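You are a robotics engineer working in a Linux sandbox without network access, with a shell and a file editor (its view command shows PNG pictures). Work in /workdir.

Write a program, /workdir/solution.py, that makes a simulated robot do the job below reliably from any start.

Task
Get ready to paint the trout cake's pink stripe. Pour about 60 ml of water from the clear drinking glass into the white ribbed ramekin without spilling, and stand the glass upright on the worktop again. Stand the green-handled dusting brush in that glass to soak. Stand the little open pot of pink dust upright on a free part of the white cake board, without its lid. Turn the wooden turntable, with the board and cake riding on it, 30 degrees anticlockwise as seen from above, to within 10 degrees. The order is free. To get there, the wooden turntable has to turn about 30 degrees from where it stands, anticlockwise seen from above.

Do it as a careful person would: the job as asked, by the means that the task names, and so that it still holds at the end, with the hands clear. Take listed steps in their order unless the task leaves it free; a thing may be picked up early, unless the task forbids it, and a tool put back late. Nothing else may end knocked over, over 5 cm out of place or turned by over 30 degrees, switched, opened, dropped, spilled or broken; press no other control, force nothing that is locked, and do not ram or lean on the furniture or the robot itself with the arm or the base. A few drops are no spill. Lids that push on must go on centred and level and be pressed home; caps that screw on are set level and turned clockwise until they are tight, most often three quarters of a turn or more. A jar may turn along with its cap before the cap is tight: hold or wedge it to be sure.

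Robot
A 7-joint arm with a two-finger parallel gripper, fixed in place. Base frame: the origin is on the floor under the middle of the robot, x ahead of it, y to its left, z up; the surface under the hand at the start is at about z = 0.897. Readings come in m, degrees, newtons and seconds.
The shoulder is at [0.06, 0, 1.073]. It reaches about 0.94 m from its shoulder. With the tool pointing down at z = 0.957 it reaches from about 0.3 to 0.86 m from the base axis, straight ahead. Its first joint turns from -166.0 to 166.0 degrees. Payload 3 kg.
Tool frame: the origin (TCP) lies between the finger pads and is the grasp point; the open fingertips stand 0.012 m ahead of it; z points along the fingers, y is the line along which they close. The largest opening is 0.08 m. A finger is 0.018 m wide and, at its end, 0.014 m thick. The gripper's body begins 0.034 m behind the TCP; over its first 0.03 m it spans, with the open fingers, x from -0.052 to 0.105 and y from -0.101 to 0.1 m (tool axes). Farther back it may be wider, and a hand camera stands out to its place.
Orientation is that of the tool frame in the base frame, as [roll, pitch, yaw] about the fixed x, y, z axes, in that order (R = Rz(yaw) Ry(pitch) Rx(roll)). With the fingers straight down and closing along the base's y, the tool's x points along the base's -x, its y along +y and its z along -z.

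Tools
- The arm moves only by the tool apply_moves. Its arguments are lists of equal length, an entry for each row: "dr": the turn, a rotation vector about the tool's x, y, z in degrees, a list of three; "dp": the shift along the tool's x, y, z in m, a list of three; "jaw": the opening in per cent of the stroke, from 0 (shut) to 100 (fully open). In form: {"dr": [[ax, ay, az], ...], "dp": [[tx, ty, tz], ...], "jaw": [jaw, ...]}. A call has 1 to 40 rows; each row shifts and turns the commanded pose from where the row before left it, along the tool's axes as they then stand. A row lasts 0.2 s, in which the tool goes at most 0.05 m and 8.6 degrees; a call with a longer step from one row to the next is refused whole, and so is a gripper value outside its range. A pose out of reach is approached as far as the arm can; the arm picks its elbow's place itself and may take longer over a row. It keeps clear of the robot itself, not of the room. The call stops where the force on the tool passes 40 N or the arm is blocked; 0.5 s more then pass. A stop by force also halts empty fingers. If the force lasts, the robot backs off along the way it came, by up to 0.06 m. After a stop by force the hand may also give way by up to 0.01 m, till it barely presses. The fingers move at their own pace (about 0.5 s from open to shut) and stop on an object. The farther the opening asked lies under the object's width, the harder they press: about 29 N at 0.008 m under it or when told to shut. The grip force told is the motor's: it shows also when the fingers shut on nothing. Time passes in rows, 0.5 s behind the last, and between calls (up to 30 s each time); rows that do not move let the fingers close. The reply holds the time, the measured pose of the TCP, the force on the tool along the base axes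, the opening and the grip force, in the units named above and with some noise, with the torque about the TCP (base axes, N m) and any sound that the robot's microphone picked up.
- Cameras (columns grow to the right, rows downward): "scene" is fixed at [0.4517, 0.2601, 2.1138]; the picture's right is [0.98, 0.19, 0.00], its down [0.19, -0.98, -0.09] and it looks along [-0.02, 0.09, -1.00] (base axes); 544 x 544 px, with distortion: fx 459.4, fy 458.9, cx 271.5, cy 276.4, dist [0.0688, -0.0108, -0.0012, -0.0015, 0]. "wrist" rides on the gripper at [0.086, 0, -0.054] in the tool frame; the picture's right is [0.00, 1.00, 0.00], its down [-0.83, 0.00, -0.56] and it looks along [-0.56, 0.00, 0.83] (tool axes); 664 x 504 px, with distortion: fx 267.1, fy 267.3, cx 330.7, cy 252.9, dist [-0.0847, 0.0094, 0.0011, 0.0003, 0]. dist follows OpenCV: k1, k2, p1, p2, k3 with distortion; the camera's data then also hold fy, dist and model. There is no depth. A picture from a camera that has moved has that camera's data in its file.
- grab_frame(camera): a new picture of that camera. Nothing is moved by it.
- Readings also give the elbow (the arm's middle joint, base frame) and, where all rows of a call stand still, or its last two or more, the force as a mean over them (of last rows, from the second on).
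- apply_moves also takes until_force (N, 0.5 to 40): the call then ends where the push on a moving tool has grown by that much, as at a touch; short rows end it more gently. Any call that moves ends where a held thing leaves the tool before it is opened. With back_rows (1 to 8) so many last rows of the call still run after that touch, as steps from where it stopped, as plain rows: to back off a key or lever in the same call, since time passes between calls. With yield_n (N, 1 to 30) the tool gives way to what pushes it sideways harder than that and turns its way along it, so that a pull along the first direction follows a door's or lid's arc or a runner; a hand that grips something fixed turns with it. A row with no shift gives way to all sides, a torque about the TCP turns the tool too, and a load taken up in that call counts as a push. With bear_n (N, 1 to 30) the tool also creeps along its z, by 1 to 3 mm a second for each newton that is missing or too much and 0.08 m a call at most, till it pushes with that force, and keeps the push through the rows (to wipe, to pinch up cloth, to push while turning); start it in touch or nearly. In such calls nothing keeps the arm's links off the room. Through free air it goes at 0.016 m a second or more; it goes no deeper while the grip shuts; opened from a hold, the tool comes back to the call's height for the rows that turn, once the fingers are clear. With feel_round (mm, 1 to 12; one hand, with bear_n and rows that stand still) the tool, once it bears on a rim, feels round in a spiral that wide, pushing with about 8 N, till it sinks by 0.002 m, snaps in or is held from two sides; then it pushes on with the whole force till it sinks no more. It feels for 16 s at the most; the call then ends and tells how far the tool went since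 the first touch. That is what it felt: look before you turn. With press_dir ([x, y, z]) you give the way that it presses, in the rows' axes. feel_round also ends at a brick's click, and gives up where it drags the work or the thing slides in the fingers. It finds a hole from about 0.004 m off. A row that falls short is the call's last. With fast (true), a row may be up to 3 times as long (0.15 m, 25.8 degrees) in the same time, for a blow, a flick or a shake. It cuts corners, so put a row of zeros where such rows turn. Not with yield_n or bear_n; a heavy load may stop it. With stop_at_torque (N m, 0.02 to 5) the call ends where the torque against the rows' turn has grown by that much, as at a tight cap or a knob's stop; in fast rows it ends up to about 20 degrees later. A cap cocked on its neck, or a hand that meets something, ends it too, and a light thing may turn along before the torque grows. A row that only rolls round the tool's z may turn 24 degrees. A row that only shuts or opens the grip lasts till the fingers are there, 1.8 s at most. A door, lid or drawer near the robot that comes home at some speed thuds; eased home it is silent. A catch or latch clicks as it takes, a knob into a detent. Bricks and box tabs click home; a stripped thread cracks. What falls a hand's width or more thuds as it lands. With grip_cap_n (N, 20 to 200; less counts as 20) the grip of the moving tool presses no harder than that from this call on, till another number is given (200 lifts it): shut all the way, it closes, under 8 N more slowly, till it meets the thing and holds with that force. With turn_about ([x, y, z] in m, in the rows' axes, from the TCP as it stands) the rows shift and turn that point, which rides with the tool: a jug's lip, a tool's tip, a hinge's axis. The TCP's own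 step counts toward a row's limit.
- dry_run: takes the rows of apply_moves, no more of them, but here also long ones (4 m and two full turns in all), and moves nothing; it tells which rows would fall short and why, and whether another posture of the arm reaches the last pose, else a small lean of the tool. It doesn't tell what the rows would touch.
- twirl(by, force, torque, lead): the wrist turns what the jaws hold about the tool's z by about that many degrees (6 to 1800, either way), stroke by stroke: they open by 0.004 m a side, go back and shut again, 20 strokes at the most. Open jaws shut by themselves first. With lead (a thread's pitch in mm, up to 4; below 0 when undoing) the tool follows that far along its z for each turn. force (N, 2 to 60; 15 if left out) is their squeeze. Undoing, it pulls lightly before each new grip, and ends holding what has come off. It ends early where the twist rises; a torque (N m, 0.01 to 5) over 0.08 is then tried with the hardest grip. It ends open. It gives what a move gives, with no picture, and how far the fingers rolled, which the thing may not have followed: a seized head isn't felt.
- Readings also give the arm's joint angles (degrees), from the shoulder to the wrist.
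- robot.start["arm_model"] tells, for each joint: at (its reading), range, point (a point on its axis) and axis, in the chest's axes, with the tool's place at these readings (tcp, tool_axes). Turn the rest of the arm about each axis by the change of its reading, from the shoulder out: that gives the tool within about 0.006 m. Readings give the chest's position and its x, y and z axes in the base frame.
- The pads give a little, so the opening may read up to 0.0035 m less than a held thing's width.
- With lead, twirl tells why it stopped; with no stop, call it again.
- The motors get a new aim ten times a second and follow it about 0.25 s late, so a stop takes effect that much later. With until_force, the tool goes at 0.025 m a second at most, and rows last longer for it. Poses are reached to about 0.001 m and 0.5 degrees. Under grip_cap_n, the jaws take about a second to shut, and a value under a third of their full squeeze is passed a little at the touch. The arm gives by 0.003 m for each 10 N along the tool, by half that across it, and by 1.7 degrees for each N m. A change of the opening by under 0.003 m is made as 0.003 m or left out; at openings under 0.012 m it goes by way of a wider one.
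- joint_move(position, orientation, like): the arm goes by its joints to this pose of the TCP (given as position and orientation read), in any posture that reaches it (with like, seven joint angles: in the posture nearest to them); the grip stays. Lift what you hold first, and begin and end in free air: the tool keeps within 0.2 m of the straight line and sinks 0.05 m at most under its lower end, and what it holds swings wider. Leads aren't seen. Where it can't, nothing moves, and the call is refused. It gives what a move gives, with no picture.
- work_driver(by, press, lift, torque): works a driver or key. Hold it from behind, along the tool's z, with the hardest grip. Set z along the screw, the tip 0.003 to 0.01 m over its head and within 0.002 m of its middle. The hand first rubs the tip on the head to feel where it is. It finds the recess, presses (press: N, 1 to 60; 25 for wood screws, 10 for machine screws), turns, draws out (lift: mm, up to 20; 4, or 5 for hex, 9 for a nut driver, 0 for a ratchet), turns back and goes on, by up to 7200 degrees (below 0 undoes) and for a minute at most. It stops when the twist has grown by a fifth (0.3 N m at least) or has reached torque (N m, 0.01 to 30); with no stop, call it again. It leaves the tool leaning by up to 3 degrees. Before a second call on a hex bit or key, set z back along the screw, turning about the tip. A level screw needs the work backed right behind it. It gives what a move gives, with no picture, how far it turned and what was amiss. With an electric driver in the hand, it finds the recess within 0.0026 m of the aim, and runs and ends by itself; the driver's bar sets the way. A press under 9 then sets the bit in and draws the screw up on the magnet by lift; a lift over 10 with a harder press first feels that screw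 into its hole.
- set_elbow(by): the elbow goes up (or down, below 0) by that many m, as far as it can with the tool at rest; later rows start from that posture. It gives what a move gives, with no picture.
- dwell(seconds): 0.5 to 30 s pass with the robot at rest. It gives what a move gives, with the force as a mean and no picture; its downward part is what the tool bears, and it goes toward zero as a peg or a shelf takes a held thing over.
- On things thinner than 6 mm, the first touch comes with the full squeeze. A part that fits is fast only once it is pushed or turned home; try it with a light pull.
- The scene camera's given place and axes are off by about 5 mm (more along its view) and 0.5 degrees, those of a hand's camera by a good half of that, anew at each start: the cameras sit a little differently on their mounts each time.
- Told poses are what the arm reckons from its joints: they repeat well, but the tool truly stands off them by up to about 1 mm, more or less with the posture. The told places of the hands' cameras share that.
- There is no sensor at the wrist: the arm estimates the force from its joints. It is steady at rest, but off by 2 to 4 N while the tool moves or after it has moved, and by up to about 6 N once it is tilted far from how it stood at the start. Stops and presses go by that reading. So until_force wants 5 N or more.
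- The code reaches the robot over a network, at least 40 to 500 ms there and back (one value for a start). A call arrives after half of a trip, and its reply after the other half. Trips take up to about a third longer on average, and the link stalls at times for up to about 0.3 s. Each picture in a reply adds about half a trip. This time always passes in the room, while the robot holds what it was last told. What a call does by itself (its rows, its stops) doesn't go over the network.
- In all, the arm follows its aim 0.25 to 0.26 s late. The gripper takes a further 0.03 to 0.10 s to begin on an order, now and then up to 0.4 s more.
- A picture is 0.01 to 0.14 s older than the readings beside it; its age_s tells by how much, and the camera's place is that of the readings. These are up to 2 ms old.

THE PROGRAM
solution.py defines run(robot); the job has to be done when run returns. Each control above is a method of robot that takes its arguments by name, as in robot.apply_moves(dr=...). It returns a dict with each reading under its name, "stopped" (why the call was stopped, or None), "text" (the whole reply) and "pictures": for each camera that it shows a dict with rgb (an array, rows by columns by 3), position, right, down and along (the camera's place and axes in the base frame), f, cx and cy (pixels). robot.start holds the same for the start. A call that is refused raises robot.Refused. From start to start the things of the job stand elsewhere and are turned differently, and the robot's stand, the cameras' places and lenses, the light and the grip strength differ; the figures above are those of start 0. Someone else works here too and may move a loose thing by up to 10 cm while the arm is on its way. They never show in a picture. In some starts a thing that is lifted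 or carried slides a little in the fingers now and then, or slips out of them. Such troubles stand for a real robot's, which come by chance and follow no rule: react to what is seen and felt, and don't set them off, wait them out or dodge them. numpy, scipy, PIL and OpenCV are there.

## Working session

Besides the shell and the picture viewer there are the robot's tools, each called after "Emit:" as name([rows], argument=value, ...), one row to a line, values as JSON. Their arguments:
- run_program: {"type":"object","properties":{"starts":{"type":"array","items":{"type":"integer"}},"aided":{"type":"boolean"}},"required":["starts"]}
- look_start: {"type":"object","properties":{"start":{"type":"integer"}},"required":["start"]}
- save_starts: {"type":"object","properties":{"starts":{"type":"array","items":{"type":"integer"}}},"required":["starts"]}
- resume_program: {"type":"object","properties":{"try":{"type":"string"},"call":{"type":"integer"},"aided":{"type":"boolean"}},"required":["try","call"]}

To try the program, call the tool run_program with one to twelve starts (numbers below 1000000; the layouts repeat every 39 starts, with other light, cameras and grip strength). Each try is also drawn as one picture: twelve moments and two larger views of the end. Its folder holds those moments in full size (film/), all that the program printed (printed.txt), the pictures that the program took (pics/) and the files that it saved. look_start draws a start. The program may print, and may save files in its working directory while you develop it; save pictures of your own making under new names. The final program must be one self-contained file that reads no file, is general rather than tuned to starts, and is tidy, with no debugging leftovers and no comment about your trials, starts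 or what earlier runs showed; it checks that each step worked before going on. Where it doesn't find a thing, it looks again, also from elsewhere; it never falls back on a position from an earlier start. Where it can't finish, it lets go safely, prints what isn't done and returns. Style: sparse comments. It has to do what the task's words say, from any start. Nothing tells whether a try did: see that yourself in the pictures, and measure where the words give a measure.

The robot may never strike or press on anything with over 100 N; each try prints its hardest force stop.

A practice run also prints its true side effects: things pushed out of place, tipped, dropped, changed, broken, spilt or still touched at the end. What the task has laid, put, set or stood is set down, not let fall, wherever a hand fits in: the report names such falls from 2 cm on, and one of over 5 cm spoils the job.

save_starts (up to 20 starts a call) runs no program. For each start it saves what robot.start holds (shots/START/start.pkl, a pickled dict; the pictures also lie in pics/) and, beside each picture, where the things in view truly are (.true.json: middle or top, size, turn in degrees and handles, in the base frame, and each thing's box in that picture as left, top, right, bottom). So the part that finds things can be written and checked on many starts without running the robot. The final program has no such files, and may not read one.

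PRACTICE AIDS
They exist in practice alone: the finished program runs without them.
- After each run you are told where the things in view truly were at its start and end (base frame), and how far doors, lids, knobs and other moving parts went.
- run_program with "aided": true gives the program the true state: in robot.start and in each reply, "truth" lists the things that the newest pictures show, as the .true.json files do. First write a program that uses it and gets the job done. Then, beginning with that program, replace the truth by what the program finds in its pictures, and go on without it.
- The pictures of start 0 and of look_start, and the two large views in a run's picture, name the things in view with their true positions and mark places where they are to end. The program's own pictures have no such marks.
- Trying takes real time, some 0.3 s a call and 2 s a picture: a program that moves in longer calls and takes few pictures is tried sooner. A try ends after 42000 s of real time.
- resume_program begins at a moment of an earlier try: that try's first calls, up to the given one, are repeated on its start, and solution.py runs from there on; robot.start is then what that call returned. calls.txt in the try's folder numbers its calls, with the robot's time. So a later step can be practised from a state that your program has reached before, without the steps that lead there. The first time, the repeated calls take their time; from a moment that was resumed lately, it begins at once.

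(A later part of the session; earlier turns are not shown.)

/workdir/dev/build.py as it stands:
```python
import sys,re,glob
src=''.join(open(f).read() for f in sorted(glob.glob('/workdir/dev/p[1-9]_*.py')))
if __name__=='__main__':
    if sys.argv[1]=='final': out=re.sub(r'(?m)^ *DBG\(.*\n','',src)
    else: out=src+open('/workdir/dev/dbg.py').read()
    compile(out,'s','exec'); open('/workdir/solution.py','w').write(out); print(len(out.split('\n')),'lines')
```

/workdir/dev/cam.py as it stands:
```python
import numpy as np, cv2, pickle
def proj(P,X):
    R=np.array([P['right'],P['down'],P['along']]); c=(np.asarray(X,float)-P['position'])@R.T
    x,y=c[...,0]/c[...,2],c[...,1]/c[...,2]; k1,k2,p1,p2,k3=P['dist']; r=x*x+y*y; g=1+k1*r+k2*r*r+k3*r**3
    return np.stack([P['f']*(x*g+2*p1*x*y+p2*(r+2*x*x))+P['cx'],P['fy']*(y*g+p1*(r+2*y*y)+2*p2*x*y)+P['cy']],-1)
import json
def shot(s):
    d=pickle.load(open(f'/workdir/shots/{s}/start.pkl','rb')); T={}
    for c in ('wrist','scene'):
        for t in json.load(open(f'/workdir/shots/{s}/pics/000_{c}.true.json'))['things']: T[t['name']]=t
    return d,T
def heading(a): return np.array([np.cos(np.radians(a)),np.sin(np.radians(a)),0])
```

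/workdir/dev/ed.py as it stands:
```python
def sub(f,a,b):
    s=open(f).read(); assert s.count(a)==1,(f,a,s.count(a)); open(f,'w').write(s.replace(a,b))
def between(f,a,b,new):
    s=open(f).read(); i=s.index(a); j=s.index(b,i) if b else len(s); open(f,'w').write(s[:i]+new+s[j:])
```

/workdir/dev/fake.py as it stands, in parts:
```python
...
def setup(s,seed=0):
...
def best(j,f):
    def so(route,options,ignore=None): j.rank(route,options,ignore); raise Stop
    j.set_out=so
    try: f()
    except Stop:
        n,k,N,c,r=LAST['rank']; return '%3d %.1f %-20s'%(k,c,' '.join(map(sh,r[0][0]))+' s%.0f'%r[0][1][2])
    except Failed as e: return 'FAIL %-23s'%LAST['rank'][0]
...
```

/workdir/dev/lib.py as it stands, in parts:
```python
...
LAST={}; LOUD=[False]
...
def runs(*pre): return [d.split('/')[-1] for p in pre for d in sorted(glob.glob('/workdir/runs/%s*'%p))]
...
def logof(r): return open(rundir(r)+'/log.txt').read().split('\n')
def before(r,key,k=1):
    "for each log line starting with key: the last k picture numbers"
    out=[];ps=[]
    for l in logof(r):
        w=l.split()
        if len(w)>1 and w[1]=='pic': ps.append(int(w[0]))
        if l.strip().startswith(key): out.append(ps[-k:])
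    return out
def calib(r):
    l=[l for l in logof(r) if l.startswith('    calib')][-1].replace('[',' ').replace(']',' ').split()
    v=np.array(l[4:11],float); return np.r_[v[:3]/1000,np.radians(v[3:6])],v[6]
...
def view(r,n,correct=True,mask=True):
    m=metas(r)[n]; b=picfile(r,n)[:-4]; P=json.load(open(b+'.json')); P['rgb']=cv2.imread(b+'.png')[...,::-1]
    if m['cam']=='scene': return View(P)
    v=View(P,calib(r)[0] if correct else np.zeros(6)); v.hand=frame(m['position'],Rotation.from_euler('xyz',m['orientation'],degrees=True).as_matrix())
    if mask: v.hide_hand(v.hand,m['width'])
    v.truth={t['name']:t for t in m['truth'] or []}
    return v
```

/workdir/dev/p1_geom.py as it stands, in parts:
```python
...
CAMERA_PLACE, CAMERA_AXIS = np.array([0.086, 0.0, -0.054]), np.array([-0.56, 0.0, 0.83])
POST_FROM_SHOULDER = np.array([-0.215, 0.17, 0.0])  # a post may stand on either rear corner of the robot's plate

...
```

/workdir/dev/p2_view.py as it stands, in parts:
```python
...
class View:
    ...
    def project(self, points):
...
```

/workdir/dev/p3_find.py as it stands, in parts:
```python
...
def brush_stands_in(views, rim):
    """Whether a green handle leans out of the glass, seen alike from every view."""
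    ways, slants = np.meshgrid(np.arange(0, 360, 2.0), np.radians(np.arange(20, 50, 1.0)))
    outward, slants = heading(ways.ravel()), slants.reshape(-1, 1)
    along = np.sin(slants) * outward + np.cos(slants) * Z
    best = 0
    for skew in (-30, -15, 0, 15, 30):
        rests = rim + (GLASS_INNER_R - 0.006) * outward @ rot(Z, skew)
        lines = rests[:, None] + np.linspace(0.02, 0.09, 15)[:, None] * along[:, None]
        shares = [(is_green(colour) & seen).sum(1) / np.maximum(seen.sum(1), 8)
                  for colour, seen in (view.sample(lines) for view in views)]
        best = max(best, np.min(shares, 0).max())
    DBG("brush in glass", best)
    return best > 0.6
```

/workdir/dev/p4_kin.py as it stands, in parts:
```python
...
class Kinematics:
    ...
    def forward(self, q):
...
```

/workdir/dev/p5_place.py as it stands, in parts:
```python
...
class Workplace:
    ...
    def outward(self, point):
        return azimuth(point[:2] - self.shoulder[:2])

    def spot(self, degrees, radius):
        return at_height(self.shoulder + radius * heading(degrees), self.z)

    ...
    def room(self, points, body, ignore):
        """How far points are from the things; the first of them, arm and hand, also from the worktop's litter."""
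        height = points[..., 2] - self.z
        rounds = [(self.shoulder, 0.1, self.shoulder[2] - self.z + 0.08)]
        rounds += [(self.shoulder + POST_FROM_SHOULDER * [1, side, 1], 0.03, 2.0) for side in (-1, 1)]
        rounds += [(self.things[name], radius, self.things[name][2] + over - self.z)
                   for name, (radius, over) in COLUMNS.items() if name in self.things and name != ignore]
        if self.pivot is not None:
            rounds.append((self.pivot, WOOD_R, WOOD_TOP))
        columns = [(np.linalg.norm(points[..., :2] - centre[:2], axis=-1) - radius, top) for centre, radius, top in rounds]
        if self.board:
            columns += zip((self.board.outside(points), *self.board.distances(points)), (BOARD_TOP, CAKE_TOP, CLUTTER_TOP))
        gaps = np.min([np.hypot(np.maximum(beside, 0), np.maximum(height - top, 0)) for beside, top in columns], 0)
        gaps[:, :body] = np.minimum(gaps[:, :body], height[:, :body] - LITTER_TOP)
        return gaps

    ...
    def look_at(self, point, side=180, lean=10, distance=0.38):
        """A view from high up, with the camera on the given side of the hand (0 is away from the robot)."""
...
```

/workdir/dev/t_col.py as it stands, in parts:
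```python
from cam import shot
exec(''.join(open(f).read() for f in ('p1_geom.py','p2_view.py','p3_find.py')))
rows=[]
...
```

View /tmp/a.png

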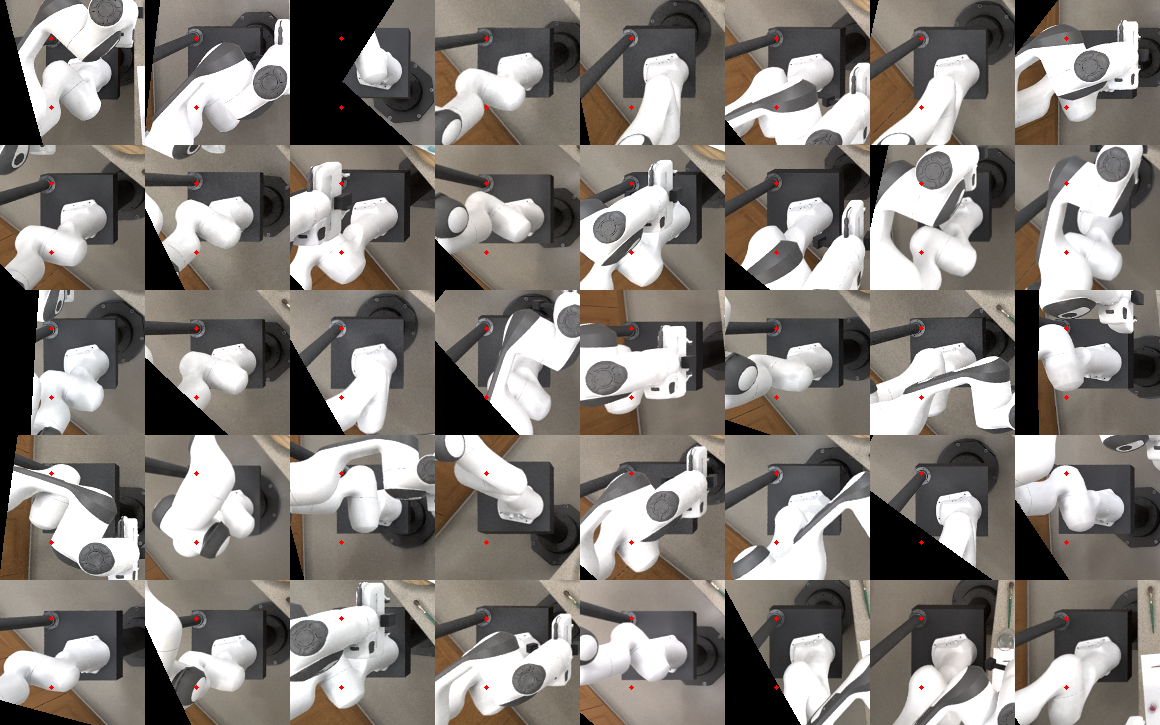

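```bash
cd /workdir/dev && python3 - <<'E'
from ed import *
sub('p5_place.py','''        rounds += [(self.shoulder + POST_FROM_SHOULDER * [1, side, 1], 0.03, 2.0) for side in (-1, 1)]
''','')
sub('p5_place.py','self.shoulder[2] - self.z + 0.08)]','self.shoulder[2] - self.z + 0.08), (self.shoulder + POST_FROM_SHOULDER, 0.025, 2.0)]')
sub('p1_geom.py',"np.array([-0.215, 0.17, 0.0])  # a post may stand on either rear corner of the robot's plate","np.array([-0.22, 0.17, 0.0])  # the post on the robot's mounting plate")
E
cat > t_e.py <<'E'
from fake import *
import re
j=setup(0); P0=np.array([-0.16,0.17]); o=[]
def dist(Q):
    P=j.arm.model.forward(Q)[2]; return np.linalg.norm(P[:,3,:2]-P0,axis=1)
for r in runs('014','015','016','017','018'):
    L=logof(r)
    Q=np.array([re.search(r'q\[(.*?)\]',l).group(1).split() for l in L if ' q[' in l],float)
    d=[dist(np.linspace(a,b,12)).min() for a,b in zip(Q,Q[1:])]; o.append('%s %.0f'%(r[9:],1000*min(d)))
print(' | '.join(o)); o=[]
for s in range(40):
    j=setup(s); q0=j.arm.posture; b=j.outward(j.things['ramekin']); best(j,lambda:j.look_at(j.spot(b+12,0.62))); q1=LAST['rank'][4][0][1]
    d=dist(np.linspace(q0,q1,30)); o.append('%d q%.0f,%.0f %.0f/%.0f'%(s,q0[0],q0[1],d[0]*1000,d.min()*1000))
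print(' | '.join(o))
E
python3 t_e.py; python3 fake.py 0 1 14 26 34 38 | cut -d'|' -f4
```

```text
0 112 | 14 110 | 27 259 | 37 242 | 38 236 | 7 287 | 1 130 | 10 271 | 11 232 | 12 266 | 15 274 | 2 240 | 25 249 | 3 279 | 4 223 | 6 280 | 8 265 | 9 277 | 1013 236 | 10808 272 | 2047 270 | 3101 236 | 4222 275 | 5333 261 | 6464 259 | 7575 276 | 8686 261 | 9797 129 | 11016 254 | 12017 265 | 13021 263 | 14060 236 | 15038 243 | 3101 241 | 4222 264 | 8686 259 | 16 266 | 19 206 | 20 241 | 22 132 | 24 231 | 28 255
0 q43,-32 272/264 | 1 q33,-32 255/255 | 2 q20,-24 250/250 | 3 q71,-16 269/265 | 4 q9,-15 274/274 | 5 q11,-20 255/255 | 6 q-4,-15 279/279 | 7 q20,-38 230/228 | 8 q74,-14 275/272 | 9 q60,-31 298/272 | 10 q47,-34 281/265 | 11 q57,-17 244/244 | 12 q49,-32 285/272 | 13 q28,-18 268/268 | 14 q64,-17 276/274 | 15 q67,-10 271/271 | 16 q72,-17 273/266 | 17 q69,-27 290/266 | 18 q-3,-37 193/193 | 19 q60,-25 288/275 | 20 q11,-33 218/218 | 21 q76,-3 258/258 | 22 q4,-23 241/241 | 23 q19,-32 234/234 | 24 q-26,-27 211/211 | 25 q56,-19 277/275 | 26 q4,-44 192/192 | 27 q-101,-10 288/288 | 28 q37,-22 267/267 | 29 q30,-14 275/275 | 30 q4,-20 251/251 | 31 q18,-24 250/250 | 32 q73,-16 279/273 | 33 q72,-3 261/261 | 34 q32,-26 255/255 | 35 q24,-26 250/250 | 36 q41,-19 215/215 | 37 q33,-23 261/261 | 38 q34,-26 261/261 | 39 q-0,-34 206/206
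350 3.1 L20 240 s29          22s
 42 2.7 L12 260 s32          21s
 52 2.2 L12 260 s16          21s
229 2.6 L20 260 s14          21s
 73 2.2 L12 280 s17          18s
 49 4.2 L6 0 s-37            25s
```

```bash
cd /workdir/dev && python3 build.py dbg && python3 -c "print([l+39*(500+17*i) for i,l in enumerate([13,17,21,26,30,31,32,33,35,36,0,38])])"
```

```text
1432 lines
[19513, 20180, 20847, 21515, 22182, 22846, 23510, 24174, 24839, 25503, 26130, 26831]
```

Emit:
run_program(starts=[19513,20180,20847,21515,22182,22846,23510,24174,24839,25503,26130,26831], aided=true)

```text
start 19513: the program ran to its end; ended at 257 s after 136 calls; force stops 0; side effects: none; picture: runs/019_start19513/film.png
truly, at the start (base frame, m): water glass middle [0.496, 0.139, 0.94], turned 136.0 degrees; ramekin middle [0.775, 0.333, 0.925], turned -108.0 degrees; dusting brush middle [0.399, 0.228, 0.909], turned 49.0 degrees; pink dust pot middle [0.673, -0.026, 0.917], turned -48.0 degrees; cake board middle [0.378, 0.594, 0.944], turned 161.0 degrees; wooden turntable middle [0.33, 0.574, 0.929], turned to -0.0 degrees (shut 0.0, open 360.0); green pot lid middle [0.398, 0.442, 0.953], turned 157.0 degrees; green dust pot middle [0.455, 0.456, 0.964], turned 77.0 degrees; blue dust pot middle [0.543, 0.423, 0.964], turned 103.0 degrees
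truly, at the end (base frame, m): water glass middle [0.503, 0.131, 0.94], turned 136.0 degrees; ramekin middle [0.775, 0.333, 0.925], turned -108.0 degrees; dusting brush middle [0.477, 0.159, 0.996], turned -124.0 degrees; pink dust pot middle [0.559, 0.503, 0.964], turned -1.0 degrees; cake board middle [0.362, 0.615, 0.944], turned -169.0 degrees; wooden turntable middle [0.33, 0.574, 0.929], turned to 29.5 degrees (shut 0.0, open 360.0); flat brush middle [0.632, 0.127, 0.905], turned -37.0 degrees; pink pot lid middle [0.656, 0.083, 0.905], turned 136.0 degrees; green pot lid middle [0.454, 0.492, 0.953], turned -173.0 degrees; green dust pot middle [0.497, 0.533, 0.964], turned 107.0 degrees
truly, parts that move: wooden turntable turns from 0 (shut) to 360 (open) degrees: -0 at the start, -0 to 29.5 on the way, 29.5 at the end
Done: turn the turntable
Done: pour the water
Done: stand the pink dust on the board
Done: stand the brush in the glass
Done: take the hand clear
[] ['109.9', '51.33']

start 20180: the program ran to its end; ended at 254 s after 137 calls; force stops 0; side effects: none; picture: runs/019_start20180/film.png
truly, at the start (base frame, m): water glass middle [0.506, 0.197, 0.937], turned 89.0 degrees; ramekin middle [0.79, 0.249, 0.923], turned -7.0 degrees; dusting brush middle [0.364, 0.221, 0.906], turned 45.0 degrees; pink dust pot middle [0.581, -0.03, 0.914], turned -124.0 degrees; cake board middle [0.37, 0.588, 0.942], turned 157.0 degrees; wooden turntable middle [0.321, 0.571, 0.927], turned to -0.0 degrees (shut 0.0, open 360.0); blue dust pot middle [0.522, 0.406, 0.962], turned 99.0 degrees; flat brush middle [0.59, 0.108, 0.903], turned -41.0 degrees; green dust pot middle [0.437, 0.444, 0.962], turned 73.0 degrees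; pink pot lid middle [0.61, 0.058, 0.903], turned 132.0 degrees; blue pot lid middle [0.51, 0.459, 0.95], turned 152.0 degrees; green pot lid middle [0.378, 0.435, 0.95], turned 153.0 degrees; mixing dish middle [0.734, 0.055, 0.907], turned 132.0 degrees; work sheet middle [0.703, 0.007, 0.9], its own corners [[0.948, -0.027, 0.901], [0.659, 0.25, 0.9], [0.458, 0.041, 0.9], [0.747, -0.236, 0.9]], 100% lying open
truly, at the end (base frame, m): water glass middle [0.506, 0.196, 0.937], turned 89.0 degrees; ramekin middle [0.79, 0.249, 0.923], turned -7.0 degrees; dusting brush middle [0.497, 0.233, 0.994], turned -149.0 degrees; pink dust pot middle [0.538, 0.479, 0.962], turned -76.0 degrees; cake board middle [0.356, 0.61, 0.942], turned -173.0 degrees; wooden turntable middle [0.321, 0.571, 0.927], turned to 29.4 degrees (shut 0.0, open 360.0); green pot lid middle [0.438, 0.481, 0.95], turned -178.0 degrees; flat brush middle [0.59, 0.108, 0.903], turned -41.0 degrees; green dust pot middle [0.484, 0.518, 0.962], turned 103.0 degrees; blue dust pot middle [0.578, 0.526, 0.962], turned 129.0 degrees; pink pot lid middle [0.61, 0.058, 0.903], turned 132.0 degrees; blue pot lid middle [0.541, 0.566, 0.95], turned -178.0 degrees; trout cake middle [0.354, 0.598, 0.988], turned -173.0 degrees
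truly, parts that move: wooden turntable turns from 0 (shut) to 360 (open) degrees: -0 at the start, -0 to 29.4 on the way, 29.4 at the end
Done: turn the turntable
Done: pour the water
Done: stand the pink dust on the board
Done: stand the brush in the glass
Done: take the hand clear
[] ['109.3', '50.28']

start 20847: the program ran to its end; ended at 263 s after 136 calls; force stops 0; side effects: none; picture: runs/019_start20847/film.png
truly, at the start (base frame, m): water glass middle [0.525, 0.072, 0.939], turned 130.0 degrees; ramekin middle [0.671, 0.211, 0.924], turned 28.0 degrees; dusting brush middle [0.438, 0.171, 0.908], turned 43.0 degrees; pink dust pot middle [0.891, -0.075, 0.916], turned 65.0 degrees; cake board middle [0.458, 0.537, 0.943], turned 155.0 degrees; wooden turntable middle [0.408, 0.522, 0.928], turned to -0.0 degrees (shut 0.0, open 360.0); pink pot lid middle [0.679, -0.002, 0.904], turned 130.0 degrees; flat brush middle [0.658, 0.046, 0.905], turned -46.0 degrees
truly, at the end (base frame, m): water glass middle [0.53, 0.061, 0.939], turned 124.0 degrees; ramekin middle [0.671, 0.211, 0.924], turned 28.0 degrees; dusting brush middle [0.52, 0.097, 0.996], turned -159.0 degrees; pink dust pot middle [0.627, 0.425, 0.963], turned 107.0 degrees; cake board middle [0.444, 0.56, 0.943], turned -175.0 degrees; wooden turntable middle [0.408, 0.522, 0.928], turned to 30.0 degrees (shut 0.0, open 360.0); flat brush middle [0.658, 0.046, 0.905], turned -46.0 degrees; pink pot lid middle [0.679, -0.002, 0.904], turned 130.0 degrees; green pot lid middle [0.523, 0.429, 0.952], turned -179.0 degrees; green dust pot middle [0.57, 0.465, 0.963], turned 101.0 degrees
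truly, parts that move: wooden turntable turns from 0 (shut) to 360 (open) degrees: -0 at the start, -0 to 30.2 on the way, 30 at the end
Done: turn the turntable
Done: pour the water
Done: stand the pink dust on the board
Done: stand the brush in the glass
Done: take the hand clear
[] ['109.3', '50.81']

start 21515: the program ran to its end; ended at 254 s after 136 calls; force stops 0; side effects: none; picture: runs/019_start21515/film.png
truly, at the start (base frame, m): water glass middle [0.497, 0.007, 0.932], turned -113.0 degrees; ramekin middle [0.752, -0.128, 0.917], turned 133.0 degrees; dusting brush middle [0.391, 0.107, 0.901], turned 4.0 degrees; pink dust pot middle [0.62, -0.431, 0.909], turned 90.0 degrees; cake board middle [0.637, 0.379, 0.936], turned 116.0 degrees; wooden turntable middle [0.589, 0.399, 0.921], turned to -0.0 degrees (shut 0.0, open 360.0); green pot lid middle [0.543, 0.258, 0.945], turned 112.0 degrees; green dust pot middle [0.593, 0.227, 0.957], turned 32.0 degrees; trout cake middle [0.625, 0.377, 0.982], turned 116.0 degrees; blue dust pot middle [0.632, 0.142, 0.957], turned 58.0 degrees; blue pot lid middle [0.658, 0.19, 0.945], turned 111.0 degrees
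truly, at the end (base frame, m): water glass middle [0.497, 0.007, 0.932], turned -114.0 degrees; ramekin middle [0.752, -0.128, 0.917], turned 133.0 degrees; dusting brush middle [0.502, 0.044, 0.989], turned 169.0 degrees; pink dust pot middle [0.694, 0.188, 0.957], turned 70.0 degrees; cake board middle [0.64, 0.405, 0.936], turned 145.0 degrees; wooden turntable middle [0.589, 0.399, 0.921], turned to 29.3 degrees (shut 0.0, open 360.0); green pot lid middle [0.617, 0.254, 0.945], turned 141.0 degrees; green dust pot middle [0.677, 0.251, 0.957], turned 61.0 degrees; flat brush middle [0.485, -0.129, 0.898], turned -83.0 degrees; blue dust pot middle [0.752, 0.196, 0.957], turned 87.0 degrees; pink pot lid middle [0.47, -0.178, 0.897], turned 91.0 degrees; blue pot lid middle [0.751, 0.25, 0.945], turned 140.0 degrees; trout cake middle [0.631, 0.397, 0.982], turned 145.0 degrees
truly, parts that move: wooden turntable turns from 0 (shut) to 360 (open) degrees: -0 at the start, -0 to 29.3 on the way, 29.3 at the end
Done: turn the turntable
Done: pour the water
Done: stand the pink dust on the board
Done: stand the brush in the glass
Done: take the hand clear
[] ['109.9', '52.91']

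start 22182: the program ran to its end; ended at 305 s after 161 calls; force stops 0; side effects: none; picture: runs/019_start22182/film.png
truly, at the start (base frame, m): water glass middle [0.587, 0.203, 0.937], turned 139.0 degrees; ramekin middle [0.692, 0.324, 0.922], turned 139.0 degrees; dusting brush middle [0.486, 0.287, 0.906], turned 52.0 degrees; pink dust pot middle [0.798, 0.211, 0.914], turned 126.0 degrees; cake board middle [0.447, 0.651, 0.941], turned 164.0 degrees; wooden turntable middle [0.4, 0.629, 0.926], turned to -0.0 degrees (shut 0.0, open 360.0); flat brush middle [0.723, 0.198, 0.903], turned -38.0 degrees; pink pot lid middle [0.75, 0.155, 0.902], turned 139.0 degrees
truly, at the end (base frame, m): water glass middle [0.595, 0.195, 0.937], turned 139.0 degrees; ramekin middle [0.692, 0.324, 0.922], turned 139.0 degrees; dusting brush middle [0.576, 0.228, 0.994], turned -165.0 degrees; pink dust pot middle [0.633, 0.564, 0.961], turned -176.0 degrees; cake board middle [0.43, 0.671, 0.941], turned -166.0 degrees; wooden turntable middle [0.4, 0.629, 0.926], turned to 29.4 degrees (shut 0.0, open 360.0); flat brush middle [0.723, 0.198, 0.903], turned -38.0 degrees; pink pot lid middle [0.75, 0.155, 0.902], turned 139.0 degrees; green pot lid middle [0.527, 0.553, 0.95], turned -171.0 degrees; green dust pot middle [0.569, 0.596, 0.961], turned 110.0 degrees
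truly, parts that move: wooden turntable turns from 0 (shut) to 360 (open) degrees: -0 at the start, -0 to 29.6 on the way, 29.4 at the end
Done: turn the turntable
Done: pour the water
Done: stand the pink dust on the board
Done: stand the brush in the glass
Done: take the hand clear
['a b c soak_brush the brush slipped out of the fingers'] ['109.9', '52.38']

start 22846: the program ran to its end; ended at 241 s after 136 calls; force stops 0; side effects: none; picture: runs/019_start22846/film.png
truly, at the start (base frame, m): water glass middle [0.61, 0.203, 0.932], turned 51.0 degrees; ramekin middle [0.805, 0.375, 0.918], turned 78.0 degrees; dusting brush middle [0.479, 0.228, 0.901], turned 51.0 degrees; pink dust pot middle [0.802, 0.04, 0.909], turned 87.0 degrees; cake board middle [0.448, 0.593, 0.937], turned 163.0 degrees; wooden turntable middle [0.401, 0.571, 0.922], turned to -0.0 degrees (shut 0.0, open 360.0); green pot lid middle [0.472, 0.442, 0.945], turned 159.0 degrees; green dust pot middle [0.529, 0.457, 0.957], turned 79.0 degrees; blue dust pot middle [0.618, 0.427, 0.957], turned 105.0 degrees; trout cake middle [0.441, 0.583, 0.982], turned 163.0 degrees; blue pot lid middle [0.6, 0.479, 0.945], turned 158.0 degrees
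truly, at the end (base frame, m): water glass middle [0.61, 0.201, 0.932], turned 56.0 degrees; ramekin middle [0.805, 0.375, 0.918], turned 78.0 degrees; dusting brush middle [0.602, 0.238, 0.989], turned -175.0 degrees; pink dust pot middle [0.629, 0.503, 0.957], turned -159.0 degrees; cake board middle [0.432, 0.613, 0.937], turned -168.0 degrees; wooden turntable middle [0.401, 0.572, 0.922], turned to 29.1 degrees (shut 0.0, open 360.0); green pot lid middle [0.526, 0.493, 0.945], turned -172.0 degrees; flat brush middle [0.714, 0.136, 0.898], turned -37.0 degrees; green dust pot middle [0.569, 0.534, 0.957], turned 108.0 degrees; pink pot lid middle [0.741, 0.09, 0.898], turned 138.0 degrees; blue dust pot middle [0.661, 0.551, 0.957], turned 134.0 degrees; blue pot lid middle [0.62, 0.588, 0.945], turned -173.0 degrees
truly, parts that move: wooden turntable turns from 0 (shut) to 360 (open) degrees: -0 at the start, -0 to 29.2 on the way, 29.1 at the end
Done: turn the turntable
Done: pour the water
Done: stand the pink dust on the board
Done: stand the brush in the glass
Done: take the hand clear
[] ['109.9', '51.33']

start 23510: the program ran to its end; ended at 287 s after 139 calls; force stops 0; side effects: none; picture: runs/019_start23510/film.png
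truly, at the start (base frame, m): water glass middle [0.68, 0.286, 0.942], turned 21.0 degrees; ramekin middle [0.83, 0.399, 0.927], turned -86.0 degrees; dusting brush middle [0.485, 0.247, 0.911], turned 47.0 degrees; pink dust pot middle [0.928, 0.005, 0.919], turned -99.0 degrees; cake board middle [0.477, 0.613, 0.946], turned 159.0 degrees; wooden turntable middle [0.428, 0.595, 0.931], turned to -0.0 degrees (shut 0.0, open 360.0); black pot lid middle [-0.034, 0.762, 0.936], turned 122.0 degrees; black dust pot middle [-0.034, 0.762, 0.922], turned 122.0 degrees; trout cake middle [0.469, 0.603, 0.992], turned 159.0 degrees; yellow pot lid middle [-0.068, 0.8, 0.936], turned 131.0 degrees
truly, at the end (base frame, m): water glass middle [0.682, 0.283, 0.942], turned 13.0 degrees; ramekin middle [0.83, 0.399, 0.927], turned -86.0 degrees; dusting brush middle [0.684, 0.321, 0.998], turned 171.0 degrees; pink dust pot middle [0.651, 0.51, 0.966], turned -13.0 degrees; cake board middle [0.462, 0.634, 0.946], turned -172.0 degrees; wooden turntable middle [0.428, 0.595, 0.931], turned to 28.8 degrees (shut 0.0, open 360.0); green pot lid middle [0.548, 0.508, 0.955], turned -176.0 degrees; green dust pot middle [0.593, 0.546, 0.966], turned 104.0 degrees; blue dust pot middle [0.686, 0.557, 0.966], turned 130.0 degrees; flat brush middle [0.715, 0.14, 0.908], turned -39.0 degrees; blue pot lid middle [0.648, 0.596, 0.955], turned -177.0 degrees; pink pot lid middle [0.738, 0.093, 0.907], turned 134.0 degrees; trout cake middle [0.46, 0.622, 0.992], turned -172.0 degrees
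truly, parts that move: wooden turntable turns from 0 (shut) to 360 (open) degrees: -0 at the start, -0.1 to 29 on the way, 28.8 at the end
Done: turn the turntable
Done: pour the water
Done: stand the pink dust on the board
Done: stand the brush in the glass
Done: take the hand clear
[] ['110.5', '51.33']

start 24174: the program ran to its end; ended at 277 s after 136 calls; force stops 0; side effects: none; picture: runs/019_start24174/film.png
truly, at the start (base frame, m): water glass middle [0.49, 0.127, 0.928], turned 136.0 degrees; ramekin middle [0.682, 0.353, 0.914], turned -65.0 degrees; dusting brush middle [0.393, 0.216, 0.897], turned 49.0 degrees; pink dust pot middle [0.907, 0.004, 0.905], turned -42.0 degrees; cake board middle [0.373, 0.582, 0.933], turned 161.0 degrees; wooden turntable middle [0.325, 0.562, 0.918], turned to -0.0 degrees (shut 0.0, open 360.0); green pot lid middle [0.392, 0.43, 0.941], turned 157.0 degrees; trout cake middle [0.366, 0.572, 0.979], turned 161.0 degrees; green dust pot middle [0.45, 0.444, 0.953], turned 77.0 degrees; blue dust pot middle [0.538, 0.411, 0.953], turned 103.0 degrees
truly, at the end (base frame, m): water glass middle [0.497, 0.118, 0.928], turned 137.0 degrees; ramekin middle [0.682, 0.353, 0.914], turned -65.0 degrees; dusting brush middle [0.469, 0.144, 0.985], turned -137.0 degrees; pink dust pot middle [0.55, 0.488, 0.953], turned -88.0 degrees; cake board middle [0.357, 0.603, 0.933], turned -169.0 degrees; wooden turntable middle [0.325, 0.562, 0.918], turned to 29.7 degrees (shut 0.0, open 360.0); flat brush middle [0.626, 0.115, 0.894], turned -40.0 degrees; pink pot lid middle [0.651, 0.07, 0.894], turned 136.0 degrees; green pot lid middle [0.449, 0.481, 0.941], turned -173.0 degrees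; green dust pot middle [0.492, 0.521, 0.953], turned 107.0 degrees
truly, parts that move: wooden turntable turns from 0 (shut) to 360 (open) degrees: -0 at the start, -0 to 29.8 on the way, 29.7 at the end
Done: turn the turntable
Done: pour the water
Done: stand the pink dust on the board
Done: stand the brush in the glass
Done: take the hand clear
[] ['109.3', '50.28']

start 24839: the program ran to its end; ended at 292 s after 162 calls; force stops 0; side effects: none; picture: runs/019_start24839/film.png
truly, at the start (base frame, m): water glass middle [0.464, 0.153, 0.944], turned 132.0 degrees; ramekin middle [0.659, 0.348, 0.929], turned -63.0 degrees; dusting brush middle [0.374, 0.25, 0.913], turned 44.0 degrees; pink dust pot middle [0.894, 0.027, 0.921], turned -70.0 degrees; cake board middle [0.384, 0.616, 0.948], turned 157.0 degrees; wooden turntable middle [0.335, 0.6, 0.933], turned to -0.0 degrees (shut 0.0, open 360.0); pink pot lid middle [0.619, 0.084, 0.909], turned 132.0 degrees; flat brush middle [0.596, 0.133, 0.909], turned -43.0 degrees
truly, at the end (base frame, m): water glass middle [0.47, 0.144, 0.944], turned 132.0 degrees; ramekin middle [0.659, 0.348, 0.929], turned -63.0 degrees; dusting brush middle [0.45, 0.176, 1.001], turned -154.0 degrees; pink dust pot middle [0.551, 0.505, 0.968], turned -26.0 degrees; cake board middle [0.37, 0.638, 0.948], turned -174.0 degrees; wooden turntable middle [0.335, 0.6, 0.933], turned to 29.1 degrees (shut 0.0, open 360.0); flat brush middle [0.596, 0.133, 0.909], turned -43.0 degrees; pink pot lid middle [0.619, 0.084, 0.909], turned 132.0 degrees; green pot lid middle [0.45, 0.508, 0.957], turned -178.0 degrees; green dust pot middle [0.497, 0.544, 0.968], turned 102.0 degrees
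truly, parts that move: wooden turntable turns from 0 (shut) to 360 (open) degrees: -0 at the start, -0 to 29.2 on the way, 29.1 at the end
Done: turn the turntable
Done: pour the water
Done: stand the pink dust on the board
Done: stand the brush in the glass
Done: take the hand clear
['a b c soak_brush the brush slipped out of the fingers'] ['109.9', '51.86']

start 25503: the program ran to its end; ended at 251 s after 139 calls; force stops 0; side effects: none; picture: runs/019_start25503/film.png
truly, at the start (base frame, m): water glass middle [0.469, 0.157, 0.935], turned -33.0 degrees; ramekin middle [0.591, 0.244, 0.92], turned -136.0 degrees; dusting brush middle [0.344, 0.188, 0.904], turned 46.0 degrees; pink dust pot middle [0.854, -0.111, 0.912], turned -136.0 degrees; cake board middle [0.344, 0.554, 0.939], turned 158.0 degrees; wooden turntable middle [0.295, 0.537, 0.924], turned to -0.0 degrees (shut 0.0, open 360.0); pink pot lid middle [0.593, 0.028, 0.9], turned 133.0 degrees; flat brush middle [0.57, 0.075, 0.901], turned -42.0 degrees; work sheet middle [0.687, -0.021, 0.898], its own corners [[0.932, -0.051, 0.898], [0.639, 0.221, 0.898], [0.442, 0.009, 0.897], [0.735, -0.263, 0.898]], 100% lying open
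truly, at the end (base frame, m): water glass middle [0.469, 0.156, 0.935], turned -33.0 degrees; ramekin middle [0.591, 0.244, 0.92], turned -136.0 degrees; dusting brush middle [0.449, 0.188, 0.991], turned -163.0 degrees; pink dust pot middle [0.517, 0.45, 0.96], turned 67.0 degrees; cake board middle [0.329, 0.575, 0.939], turned -173.0 degrees; wooden turntable middle [0.295, 0.537, 0.924], turned to 29.2 degrees (shut 0.0, open 360.0); green pot lid middle [0.413, 0.448, 0.948], turned -177.0 degrees; flat brush middle [0.57, 0.075, 0.901], turned -42.0 degrees; green dust pot middle [0.459, 0.485, 0.96], turned 103.0 degrees; pink pot lid middle [0.593, 0.028, 0.9], turned 133.0 degrees; blue dust pot middle [0.553, 0.495, 0.96], turned 129.0 degrees; blue pot lid middle [0.515, 0.534, 0.948], turned -178.0 degrees; trout cake middle [0.328, 0.564, 0.985], turned -173.0 degrees
truly, parts that move: wooden turntable turns from 0 (shut) to 360 (open) degrees: -0 at the start, -0 to 29.3 on the way, 29.2 at the end
Done: turn the turntable
Done: pour the water
Done: stand the pink dust on the board
Done: stand the brush in the glass
Done: take the hand clear
[] ['109.3', '50.81']

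start 26130: the program ran to its end; ended at 263 s after 139 calls; force stops 0; side effects: none; picture: runs/019_start26130/film.png
truly, at the start (base frame, m): water glass middle [0.47, 0.127, 0.946], turned -100.0 degrees; ramekin middle [0.708, 0.073, 0.932], turned 86.0 degrees; dusting brush middle [0.328, 0.26, 0.915], turned 3.0 degrees; pink dust pot middle [0.335, -0.161, 0.923], turned 155.0 degrees; cake board middle [0.576, 0.53, 0.951], turned 116.0 degrees; wooden turntable middle [0.528, 0.55, 0.936], turned to -0.0 degrees (shut 0.0, open 360.0); green pot lid middle [0.481, 0.41, 0.959], turned 111.0 degrees; green dust pot middle [0.531, 0.378, 0.971], turned 32.0 degrees; blue dust pot middle [0.569, 0.293, 0.971], turned 58.0 degrees; trout cake middle [0.564, 0.528, 0.996], turned 116.0 degrees
truly, at the end (base frame, m): water glass middle [0.47, 0.126, 0.946], turned -100.0 degrees; ramekin middle [0.708, 0.073, 0.932], turned 86.0 degrees; dusting brush middle [0.477, 0.164, 1.003], turned 168.0 degrees; pink dust pot middle [0.625, 0.343, 0.971], turned 127.0 degrees; cake board middle [0.58, 0.556, 0.951], turned 145.0 degrees; wooden turntable middle [0.528, 0.55, 0.936], turned to 29.2 degrees (shut 0.0, open 360.0); flat brush middle [0.42, 0.022, 0.912], turned -83.0 degrees; green pot lid middle [0.555, 0.405, 0.959], turned 141.0 degrees; green dust pot middle [0.614, 0.402, 0.971], turned 61.0 degrees; pink pot lid middle [0.404, -0.026, 0.912], turned 91.0 degrees; blue dust pot middle [0.69, 0.345, 0.971], turned 87.0 degrees; blue pot lid middle [0.689, 0.4, 0.959], turned 140.0 degrees; mixing dish middle [0.495, -0.11, 0.916], turned 91.0 degrees
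truly, parts that move: wooden turntable turns from 0 (shut) to 360 (open) degrees: -0 at the start, -0.1 to 29.2 on the way, 29.2 at the end
Done: turn the turntable
Done: pour the water
Done: stand the pink dust on the board
Done: stand the brush in the glass
Done: take the hand clear
[] ['109.3', '50.28']

start 26831: the program ran to its end; ended at 271 s after 139 calls; force stops 0; side effects: none; picture: runs/019_start26831/film.png
truly, at the start (base frame, m): water glass middle [0.303, 0.164, 0.935], turned 84.0 degrees; ramekin middle [0.5, 0.165, 0.921], turned 169.0 degrees; dusting brush middle [0.314, 0.295, 0.904], turned -3.0 degrees; pink dust pot middle [0.391, -0.225, 0.912], turned 125.0 degrees; cake board middle [0.592, 0.533, 0.94], turned 109.0 degrees; wooden turntable middle [0.548, 0.559, 0.925], turned to -0.0 degrees (shut 0.0, open 360.0); blue dust pot middle [0.557, 0.298, 0.96], turned 51.0 degrees; green dust pot middle [0.53, 0.388, 0.96], turned 25.0 degrees; green pot lid middle [0.484, 0.426, 0.948], turned 105.0 degrees; blue pot lid middle [0.589, 0.343, 0.948], turned 104.0 degrees
truly, at the end (base frame, m): water glass middle [0.3, 0.155, 0.935], turned 84.0 degrees; ramekin middle [0.5, 0.165, 0.921], turned 169.0 degrees; dusting brush middle [0.263, 0.15, 0.992], turned -70.0 degrees; pink dust pot middle [0.623, 0.34, 0.96], turned -169.0 degrees; cake board middle [0.599, 0.559, 0.94], turned 138.0 degrees; wooden turntable middle [0.548, 0.559, 0.925], turned to 29.7 degrees (shut 0.0, open 360.0); green pot lid middle [0.558, 0.412, 0.948], turned 134.0 degrees; green dust pot middle [0.617, 0.402, 0.96], turned 54.0 degrees; flat brush middle [0.376, 0.048, 0.901], turned -91.0 degrees; trout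 cake middle [0.589, 0.552, 0.986], turned 138.0 degrees; blue dust pot middle [0.685, 0.338, 0.96], turned 80.0 degrees; pink pot lid middle [0.355, 0.002, 0.901], turned 84.0 degrees; blue pot lid middle [0.691, 0.392, 0.948], turned 133.0 degrees
truly, parts that move: wooden turntable turns from 0 (shut) to 360 (open) degrees: -0 at the start, -0.1 to 29.7 on the way, 29.7 at the end
Done: turn the turntable
Done: pour the water
Done: stand the pink dust on the board
Done: stand the brush in the glass
Done: take the hand clear
[] ['109.3', '50.81']
```

```bash
cd /workdir/dev && mkdir -p bak019 && cp p?_*.py bak019/ && python3 summ.py 019 | cut -c1-260; for r in 019_start22182 019_start24839 019_start20180; do echo $r; grep -B5 -A8 -m1 'take brush' ../runs/$r/log.txt | sed 's/q\[.*\] w/w/' | cut -c1-130; done; for d in ../runs/019*; do echo -n "$(grep 'rank brush_route' $d/log.txt | tail -1 | grep -o 'lean[0-9]*') $(grep 'take brush' $d/log.txt | awk '{print $3}' | tr '\n' ' ') $(grep -A2 -m1 'take brush' $d/log.txt | grep -o 'inhand.*') |"; done
```

```text
019_start19513 rest 1.1 wood -1.7 ml 110/51 lower 0.4/0.1/-2.0 in 1.00 cpu 31
019_start20180 rest 1.8 wood -1.0 ml 109/50 lower 0.1/2.7/-0.5 in 1.00 cpu 34
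019_start20847 rest -0.1 wood 0.3 ml 109/51 lower 0.3/-0.3/-0.2 in 1.00 cpu 27
019_start21515 rest 0.2 wood -0.4 ml 110/53 lower -0.3/-0.1/-0.1 in 1.00 cpu 34
019_start22182 rest -0.1 wood 1.2 ml 110/52 lower -0.3/0.0/0.5/0.6 in 0/1.00 cpu 31
      120:STOP  the held thing left the tool; t; 120:soak_brush the brush slipped out of the fingers
019_start22846 rest 0.4 wood 0.4 ml 110/51 lower 0.3/-0.2/0.1 in 1.00 cpu 28
019_start23510 rest 1.4 wood 0.9 ml 111/51 lower -0.9/-0.5/0.4 in 1.00 cpu 21
      60:slide glass [3 0 1] tilt 1
019_start24174 rest 0.7 wood 0.4 ml 109/50 lower -0.4/-0.1/-0.3 in 1.00 cpu 25
019_start24839 rest 1.0 wood 1.0 ml 110/52 lower -0.3/-0.5/0.6/0.6 in 0.20/1.00 cpu 29
      121:STOP  the held thing left the tool; t; 121:moved brush 22mm (hand 114mm) tilt 92; 121:soak_brush the brush slipped out of the fingers
019_start25503 rest 0.5 wood 0.2 ml 109/51 lower -0.2/0.2/0.3 in 1.00 cpu 29
      90:off pot 5
019_start26130 rest 0.5 wood 1.4 ml 109/50 lower -0.5/0.8/1.5 in 1.00 cpu 34
019_start26831 rest 0.4 wood -0.1 ml 109/51 lower 0.1/0.1/-0.5 in 1.00 cpu 33
019_start22182
116 apply t225 9 [0.4956, 0.2803, 0.919] w0.0304 F[ 0  0 -1]  
117 apply t228 19 [0.4955, 0.2802, 0.9132] w0.0304 F[-1  0  0] STOP stopped in row 10: the force on the tool changed by as much as
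    lower 0.0005
118 apply t229 1 [0.4956, 0.2802, 0.9146] w0.0304 F[-1  0  0]  
119 apply t231 4 [0.4956, 0.2802, 0.9146] w0.0099 F[-1  0  0]  
    take brush 0.0099
120 apply t232 3 [0.4952, 0.2802, 0.9332] w0.0000 F[0 0 1] STOP stopped in row 3: the held thing left the tool; the commanded pose
        TRUE dusting brush [ 0.488  0.286  0.906 52.    92.   ] inhand [ 3.3  0.1 28.5]
    trouble a b c soak_brush the brush slipped out of the fingers
121 apply t234 6 [0.5034, 0.2736, 1.0024] w0.0000 F[-1  1  2]  
122 apply t236 5 [0.5031, 0.2734, 1.1688] w0.0000 F[-1  0  0]  
    rank view_route 12 18 0.0790 (((0 0) [ 14  22   0  62   0 121   0]))
123 joint t238 0 [0.6063, 0.1319, 1.2287] w0.0000 F[-2  0  1]  
125 pic wrist
019_start24839
116 apply t215 9 [0.3831, 0.2419, 0.9245] w0.0295 F[-1  1 -2]  
117 apply t218 19 [0.3833, 0.2417, 0.9197] w0.0295 F[-1  1 -1] STOP stopped in row 9: the force on the tool changed by as much as 
    lower 0.0006
118 apply t219 1 [0.3832, 0.2417, 0.9212] w0.0295 F[-1  1 -3]  
119 apply t220 4 [0.3832, 0.2417, 0.9212] w0.0101 F[-1  1 -3]  
    take brush 0.0101
120 apply t222 3 [0.3829, 0.2414, 0.9394] w0.0101 F[-2  1 -2]  
        TRUE dusting brush [ 0.374  0.25   0.931 44.    92.   ] inhand [10.4 -0.4 10.8]
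121 apply t224 9 [0.3827, 0.2412, 1.0446] w0.0000 F[ 0  0 -1] STOP stopped in row 7: the held thing left the tool; the commanded p
        TRUE dusting brush [ 0.386  0.248  0.913 49.    92.   ] 
    trouble a b c soak_brush the brush slipped out of the fingers
122 apply t226 6 [0.3892, 0.2333, 1.1141] w0.0000 F[-1  0 -2]  
123 apply t226 2 [0.4025, 0.2427, 1.1753] w0.0000 F[-1  0 -2]  
    rank view_route 17 18 0.0017 (((0 0) [ 11  -6   0  99   0 112   0]))
019_start20180
117 apply t216 9 [0.3725, 0.2128, 0.9205] w0.0300 F[1 0 2]  
118 apply t218 19 [0.3726, 0.2128, 0.9142] w0.0300 F[ 0 -1  2] STOP stopped in row 10: the force on the tool changed by as much as
    lower -0.0005
119 apply t219 1 [0.3725, 0.2128, 0.9156] w0.0300 F[0 0 2]  
120 apply t221 4 [0.3725, 0.2128, 0.9156] w0.0099 F[0 0 2]  
    take brush 0.0099
121 apply t222 3 [0.3721, 0.2141, 0.9348] w0.0099 F[ 1 -1  0]  
        TRUE dusting brush [ 0.363  0.223  0.925 45.    92.   ] inhand [ 8.6 -0.1 13.6]
122 apply t224 9 [0.3717, 0.2134, 1.0851] w0.0099 F[ 0 -2  2]  
        TRUE dusting brush [ 0.363  0.222  1.075 45.    91.   ] inhand [ 8.  -0.1 13.7]
    rank dip_route 9 18 0.6594 (((<lean20> 260) [ 10 -28  14 143  26  74  57]))
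123 apply t231 30 [0.4506, 0.1217, 1.1384] w0.0099 F[ 0 -2  0]  
        TRUE dusting brush [   0.452    0.114    1.125 -162.      71.   ] inhand [ 7.8  0.5 13.4]
125 pic wrist
lean12 0.0102  inhand [ 9.5 -0.6 11.2] |lean20 0.0099  inhand [ 8.6 -0.1 13.6] |lean12 0.0099  inhand [ 8.7  0.1 11. ] |lean20 0.0101  inhand [ 9.5  0.4 13. ] |lean12 0.0099 0.0099  inhand [ 3.3  0.1 28.5] |lean12 0.0103  inhand [10.1  0.5 11.2] |lean12 0.0098  inhand [ 9.3 -0.3 10.4] |lean12 0.0101  inhand [ 9.9 -0.4 11.1] |lean12 0.0101 0.0101  inhand [10.4 -0.4 10.8] |lean20 0.0099  inhand [ 8.5 -0.7 13.6] |lean20 0.0100  inhand [ 9.1 -0.1 12.4] |lean12 0.0099  inhand [ 9.3 -0.5 11. ] |
```

```bash
cd /workdir/dev && grep "rank pot" ../runs/019_start20180/log.txt | cut -c1-160; grep -B3 -A18 'take pot' ../runs/019_start20180/log.txt | sed 's/q\[.*\] w/w/' | cut -c1-130; cat > t_v.py <<'E'
from lib import *
tiles=[]
for r in runs(sys.argv[1]):
    L=logof(r); z=calib(r)[1]
    i=[k for k,l in enumerate(L) if l.startswith('    pot [')][-1]; p=np.array(L[i].replace('[',' ').replace(']',' ').split()[1:4],float)
    n=before(r,'pot [',1)[-1][0]; v=view(r,n)
    def crop(v,p,size):
        c=v.project(p); s=int(267*size/np.linalg.norm(v.position-p))
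        return cv2.resize(cv2.getRectSubPix(np.clip(v.rgb,0,255).astype(np.uint8),(s,s),tuple(map(float,c))),(210,210),interpolation=cv2.INTER_CUBIC)
    a=crop(v,p,0.2)
    i=[k for k,l in enumerate(L) if l.startswith('    glass [')][-1]; g=np.array(L[i].replace('[',' ').replace(']',' ').split()[1:4],float)
    b=crop(view(r,before(r,'brush in glass',2)[-1][0]),g,0.26); cv2.putText(a,r[9:],(4,16),0,0.5,(255,255,0),1)
    tiles.append(np.hstack([a,b]))
while len(tiles)%3: tiles.append(0*tiles[0])
cv2.imwrite('/tmp/a.png',np.vstack([np.hstack(tiles[i:i+3]) for i in range(0,len(tiles),3)])[...,::-1])
E
python3 t_v.py 019
```

```text
    rank pot_route 221 2916 2.2133 (((5 -135 ([0.5376 0.4786 0.9487] 0.0408) -135 0.1250) [ -2  -2   1 106  -3  80 -42]))
88 apply t163 1 [0.5863, -0.0267, 0.9796] w0.0433 F[ 0 -1  1]  
89 apply t166 13 [0.5823, -0.0306, 0.9201] w0.0433 F[ 0 -2  0]  
90 apply t169 4 [0.5823, -0.0306, 0.9202] w0.0285 F[ 0 -2  0]  
    take pot 0.0285
91 apply t170 3 [0.5826, -0.0304, 0.9398] w0.0277 F[ 0 -1  0]  
        TRUE pink dust pot [   0.582   -0.031    0.931 -124.       1.   ] inhand [ 0.  -0.1  8.8]
92 apply t176 27 [0.538, 0.4789, 1.013] w0.0277 F[-2 -1  0]  
        TRUE pink dust pot [  0.538   0.479   1.004 -76.      1.   ] inhand [-0.9 -0.   9. ]
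93 apply t179 8 [0.5382, 0.4784, 0.9739] w0.0277 F[-1 -2  1]  
        TRUE pink dust pot [  0.538   0.478   0.965 -76.      1.   ] inhand [-0.3  0.2  8.9]
94 apply t181 19 [0.538, 0.4793, 0.9705] w0.0277 F[-1 -1  0] STOP stopped in row 9: the force on the tool changed by as much as wa
        TRUE pink dust pot [  0.538   0.479   0.962 -76.      0.   ] inhand [-0.4  0.   8.5]
95 apply t183 15 [0.5383, 0.4792, 0.9704] w0.0277 F[-1 -2  1] STOP stopped in row 4: the force on the tool changed by as much as w
    lower 0.0027
96 apply t184 4 [0.5383, 0.4793, 0.9704] w0.0441 F[-1 -2  0]  
97 apply t186 6 [0.5379, 0.4829, 1.041] w0.0441 F[-1 -1  0]  
98 apply t188 4 [0.5377, 0.4824, 1.1708] w0.0441 F[0 0 0]  
    rank view_route 9 18 1.1010 (((0 -10) [ 40  29   0  60   0 105   0]))
99 joint t190 0 [0.5546, 0.4085, 1.1709] w0.0441 F[ 0 -1  1]  
101 pic wrist
    rank view_route 9 18 1.1010 (((0 -10) [ 51  29   0  60   0 105   0]))
102 joint t192 0 [0.4681, 0.4957, 1.1706] w0.0441 F[ 0 -1  0]  
```

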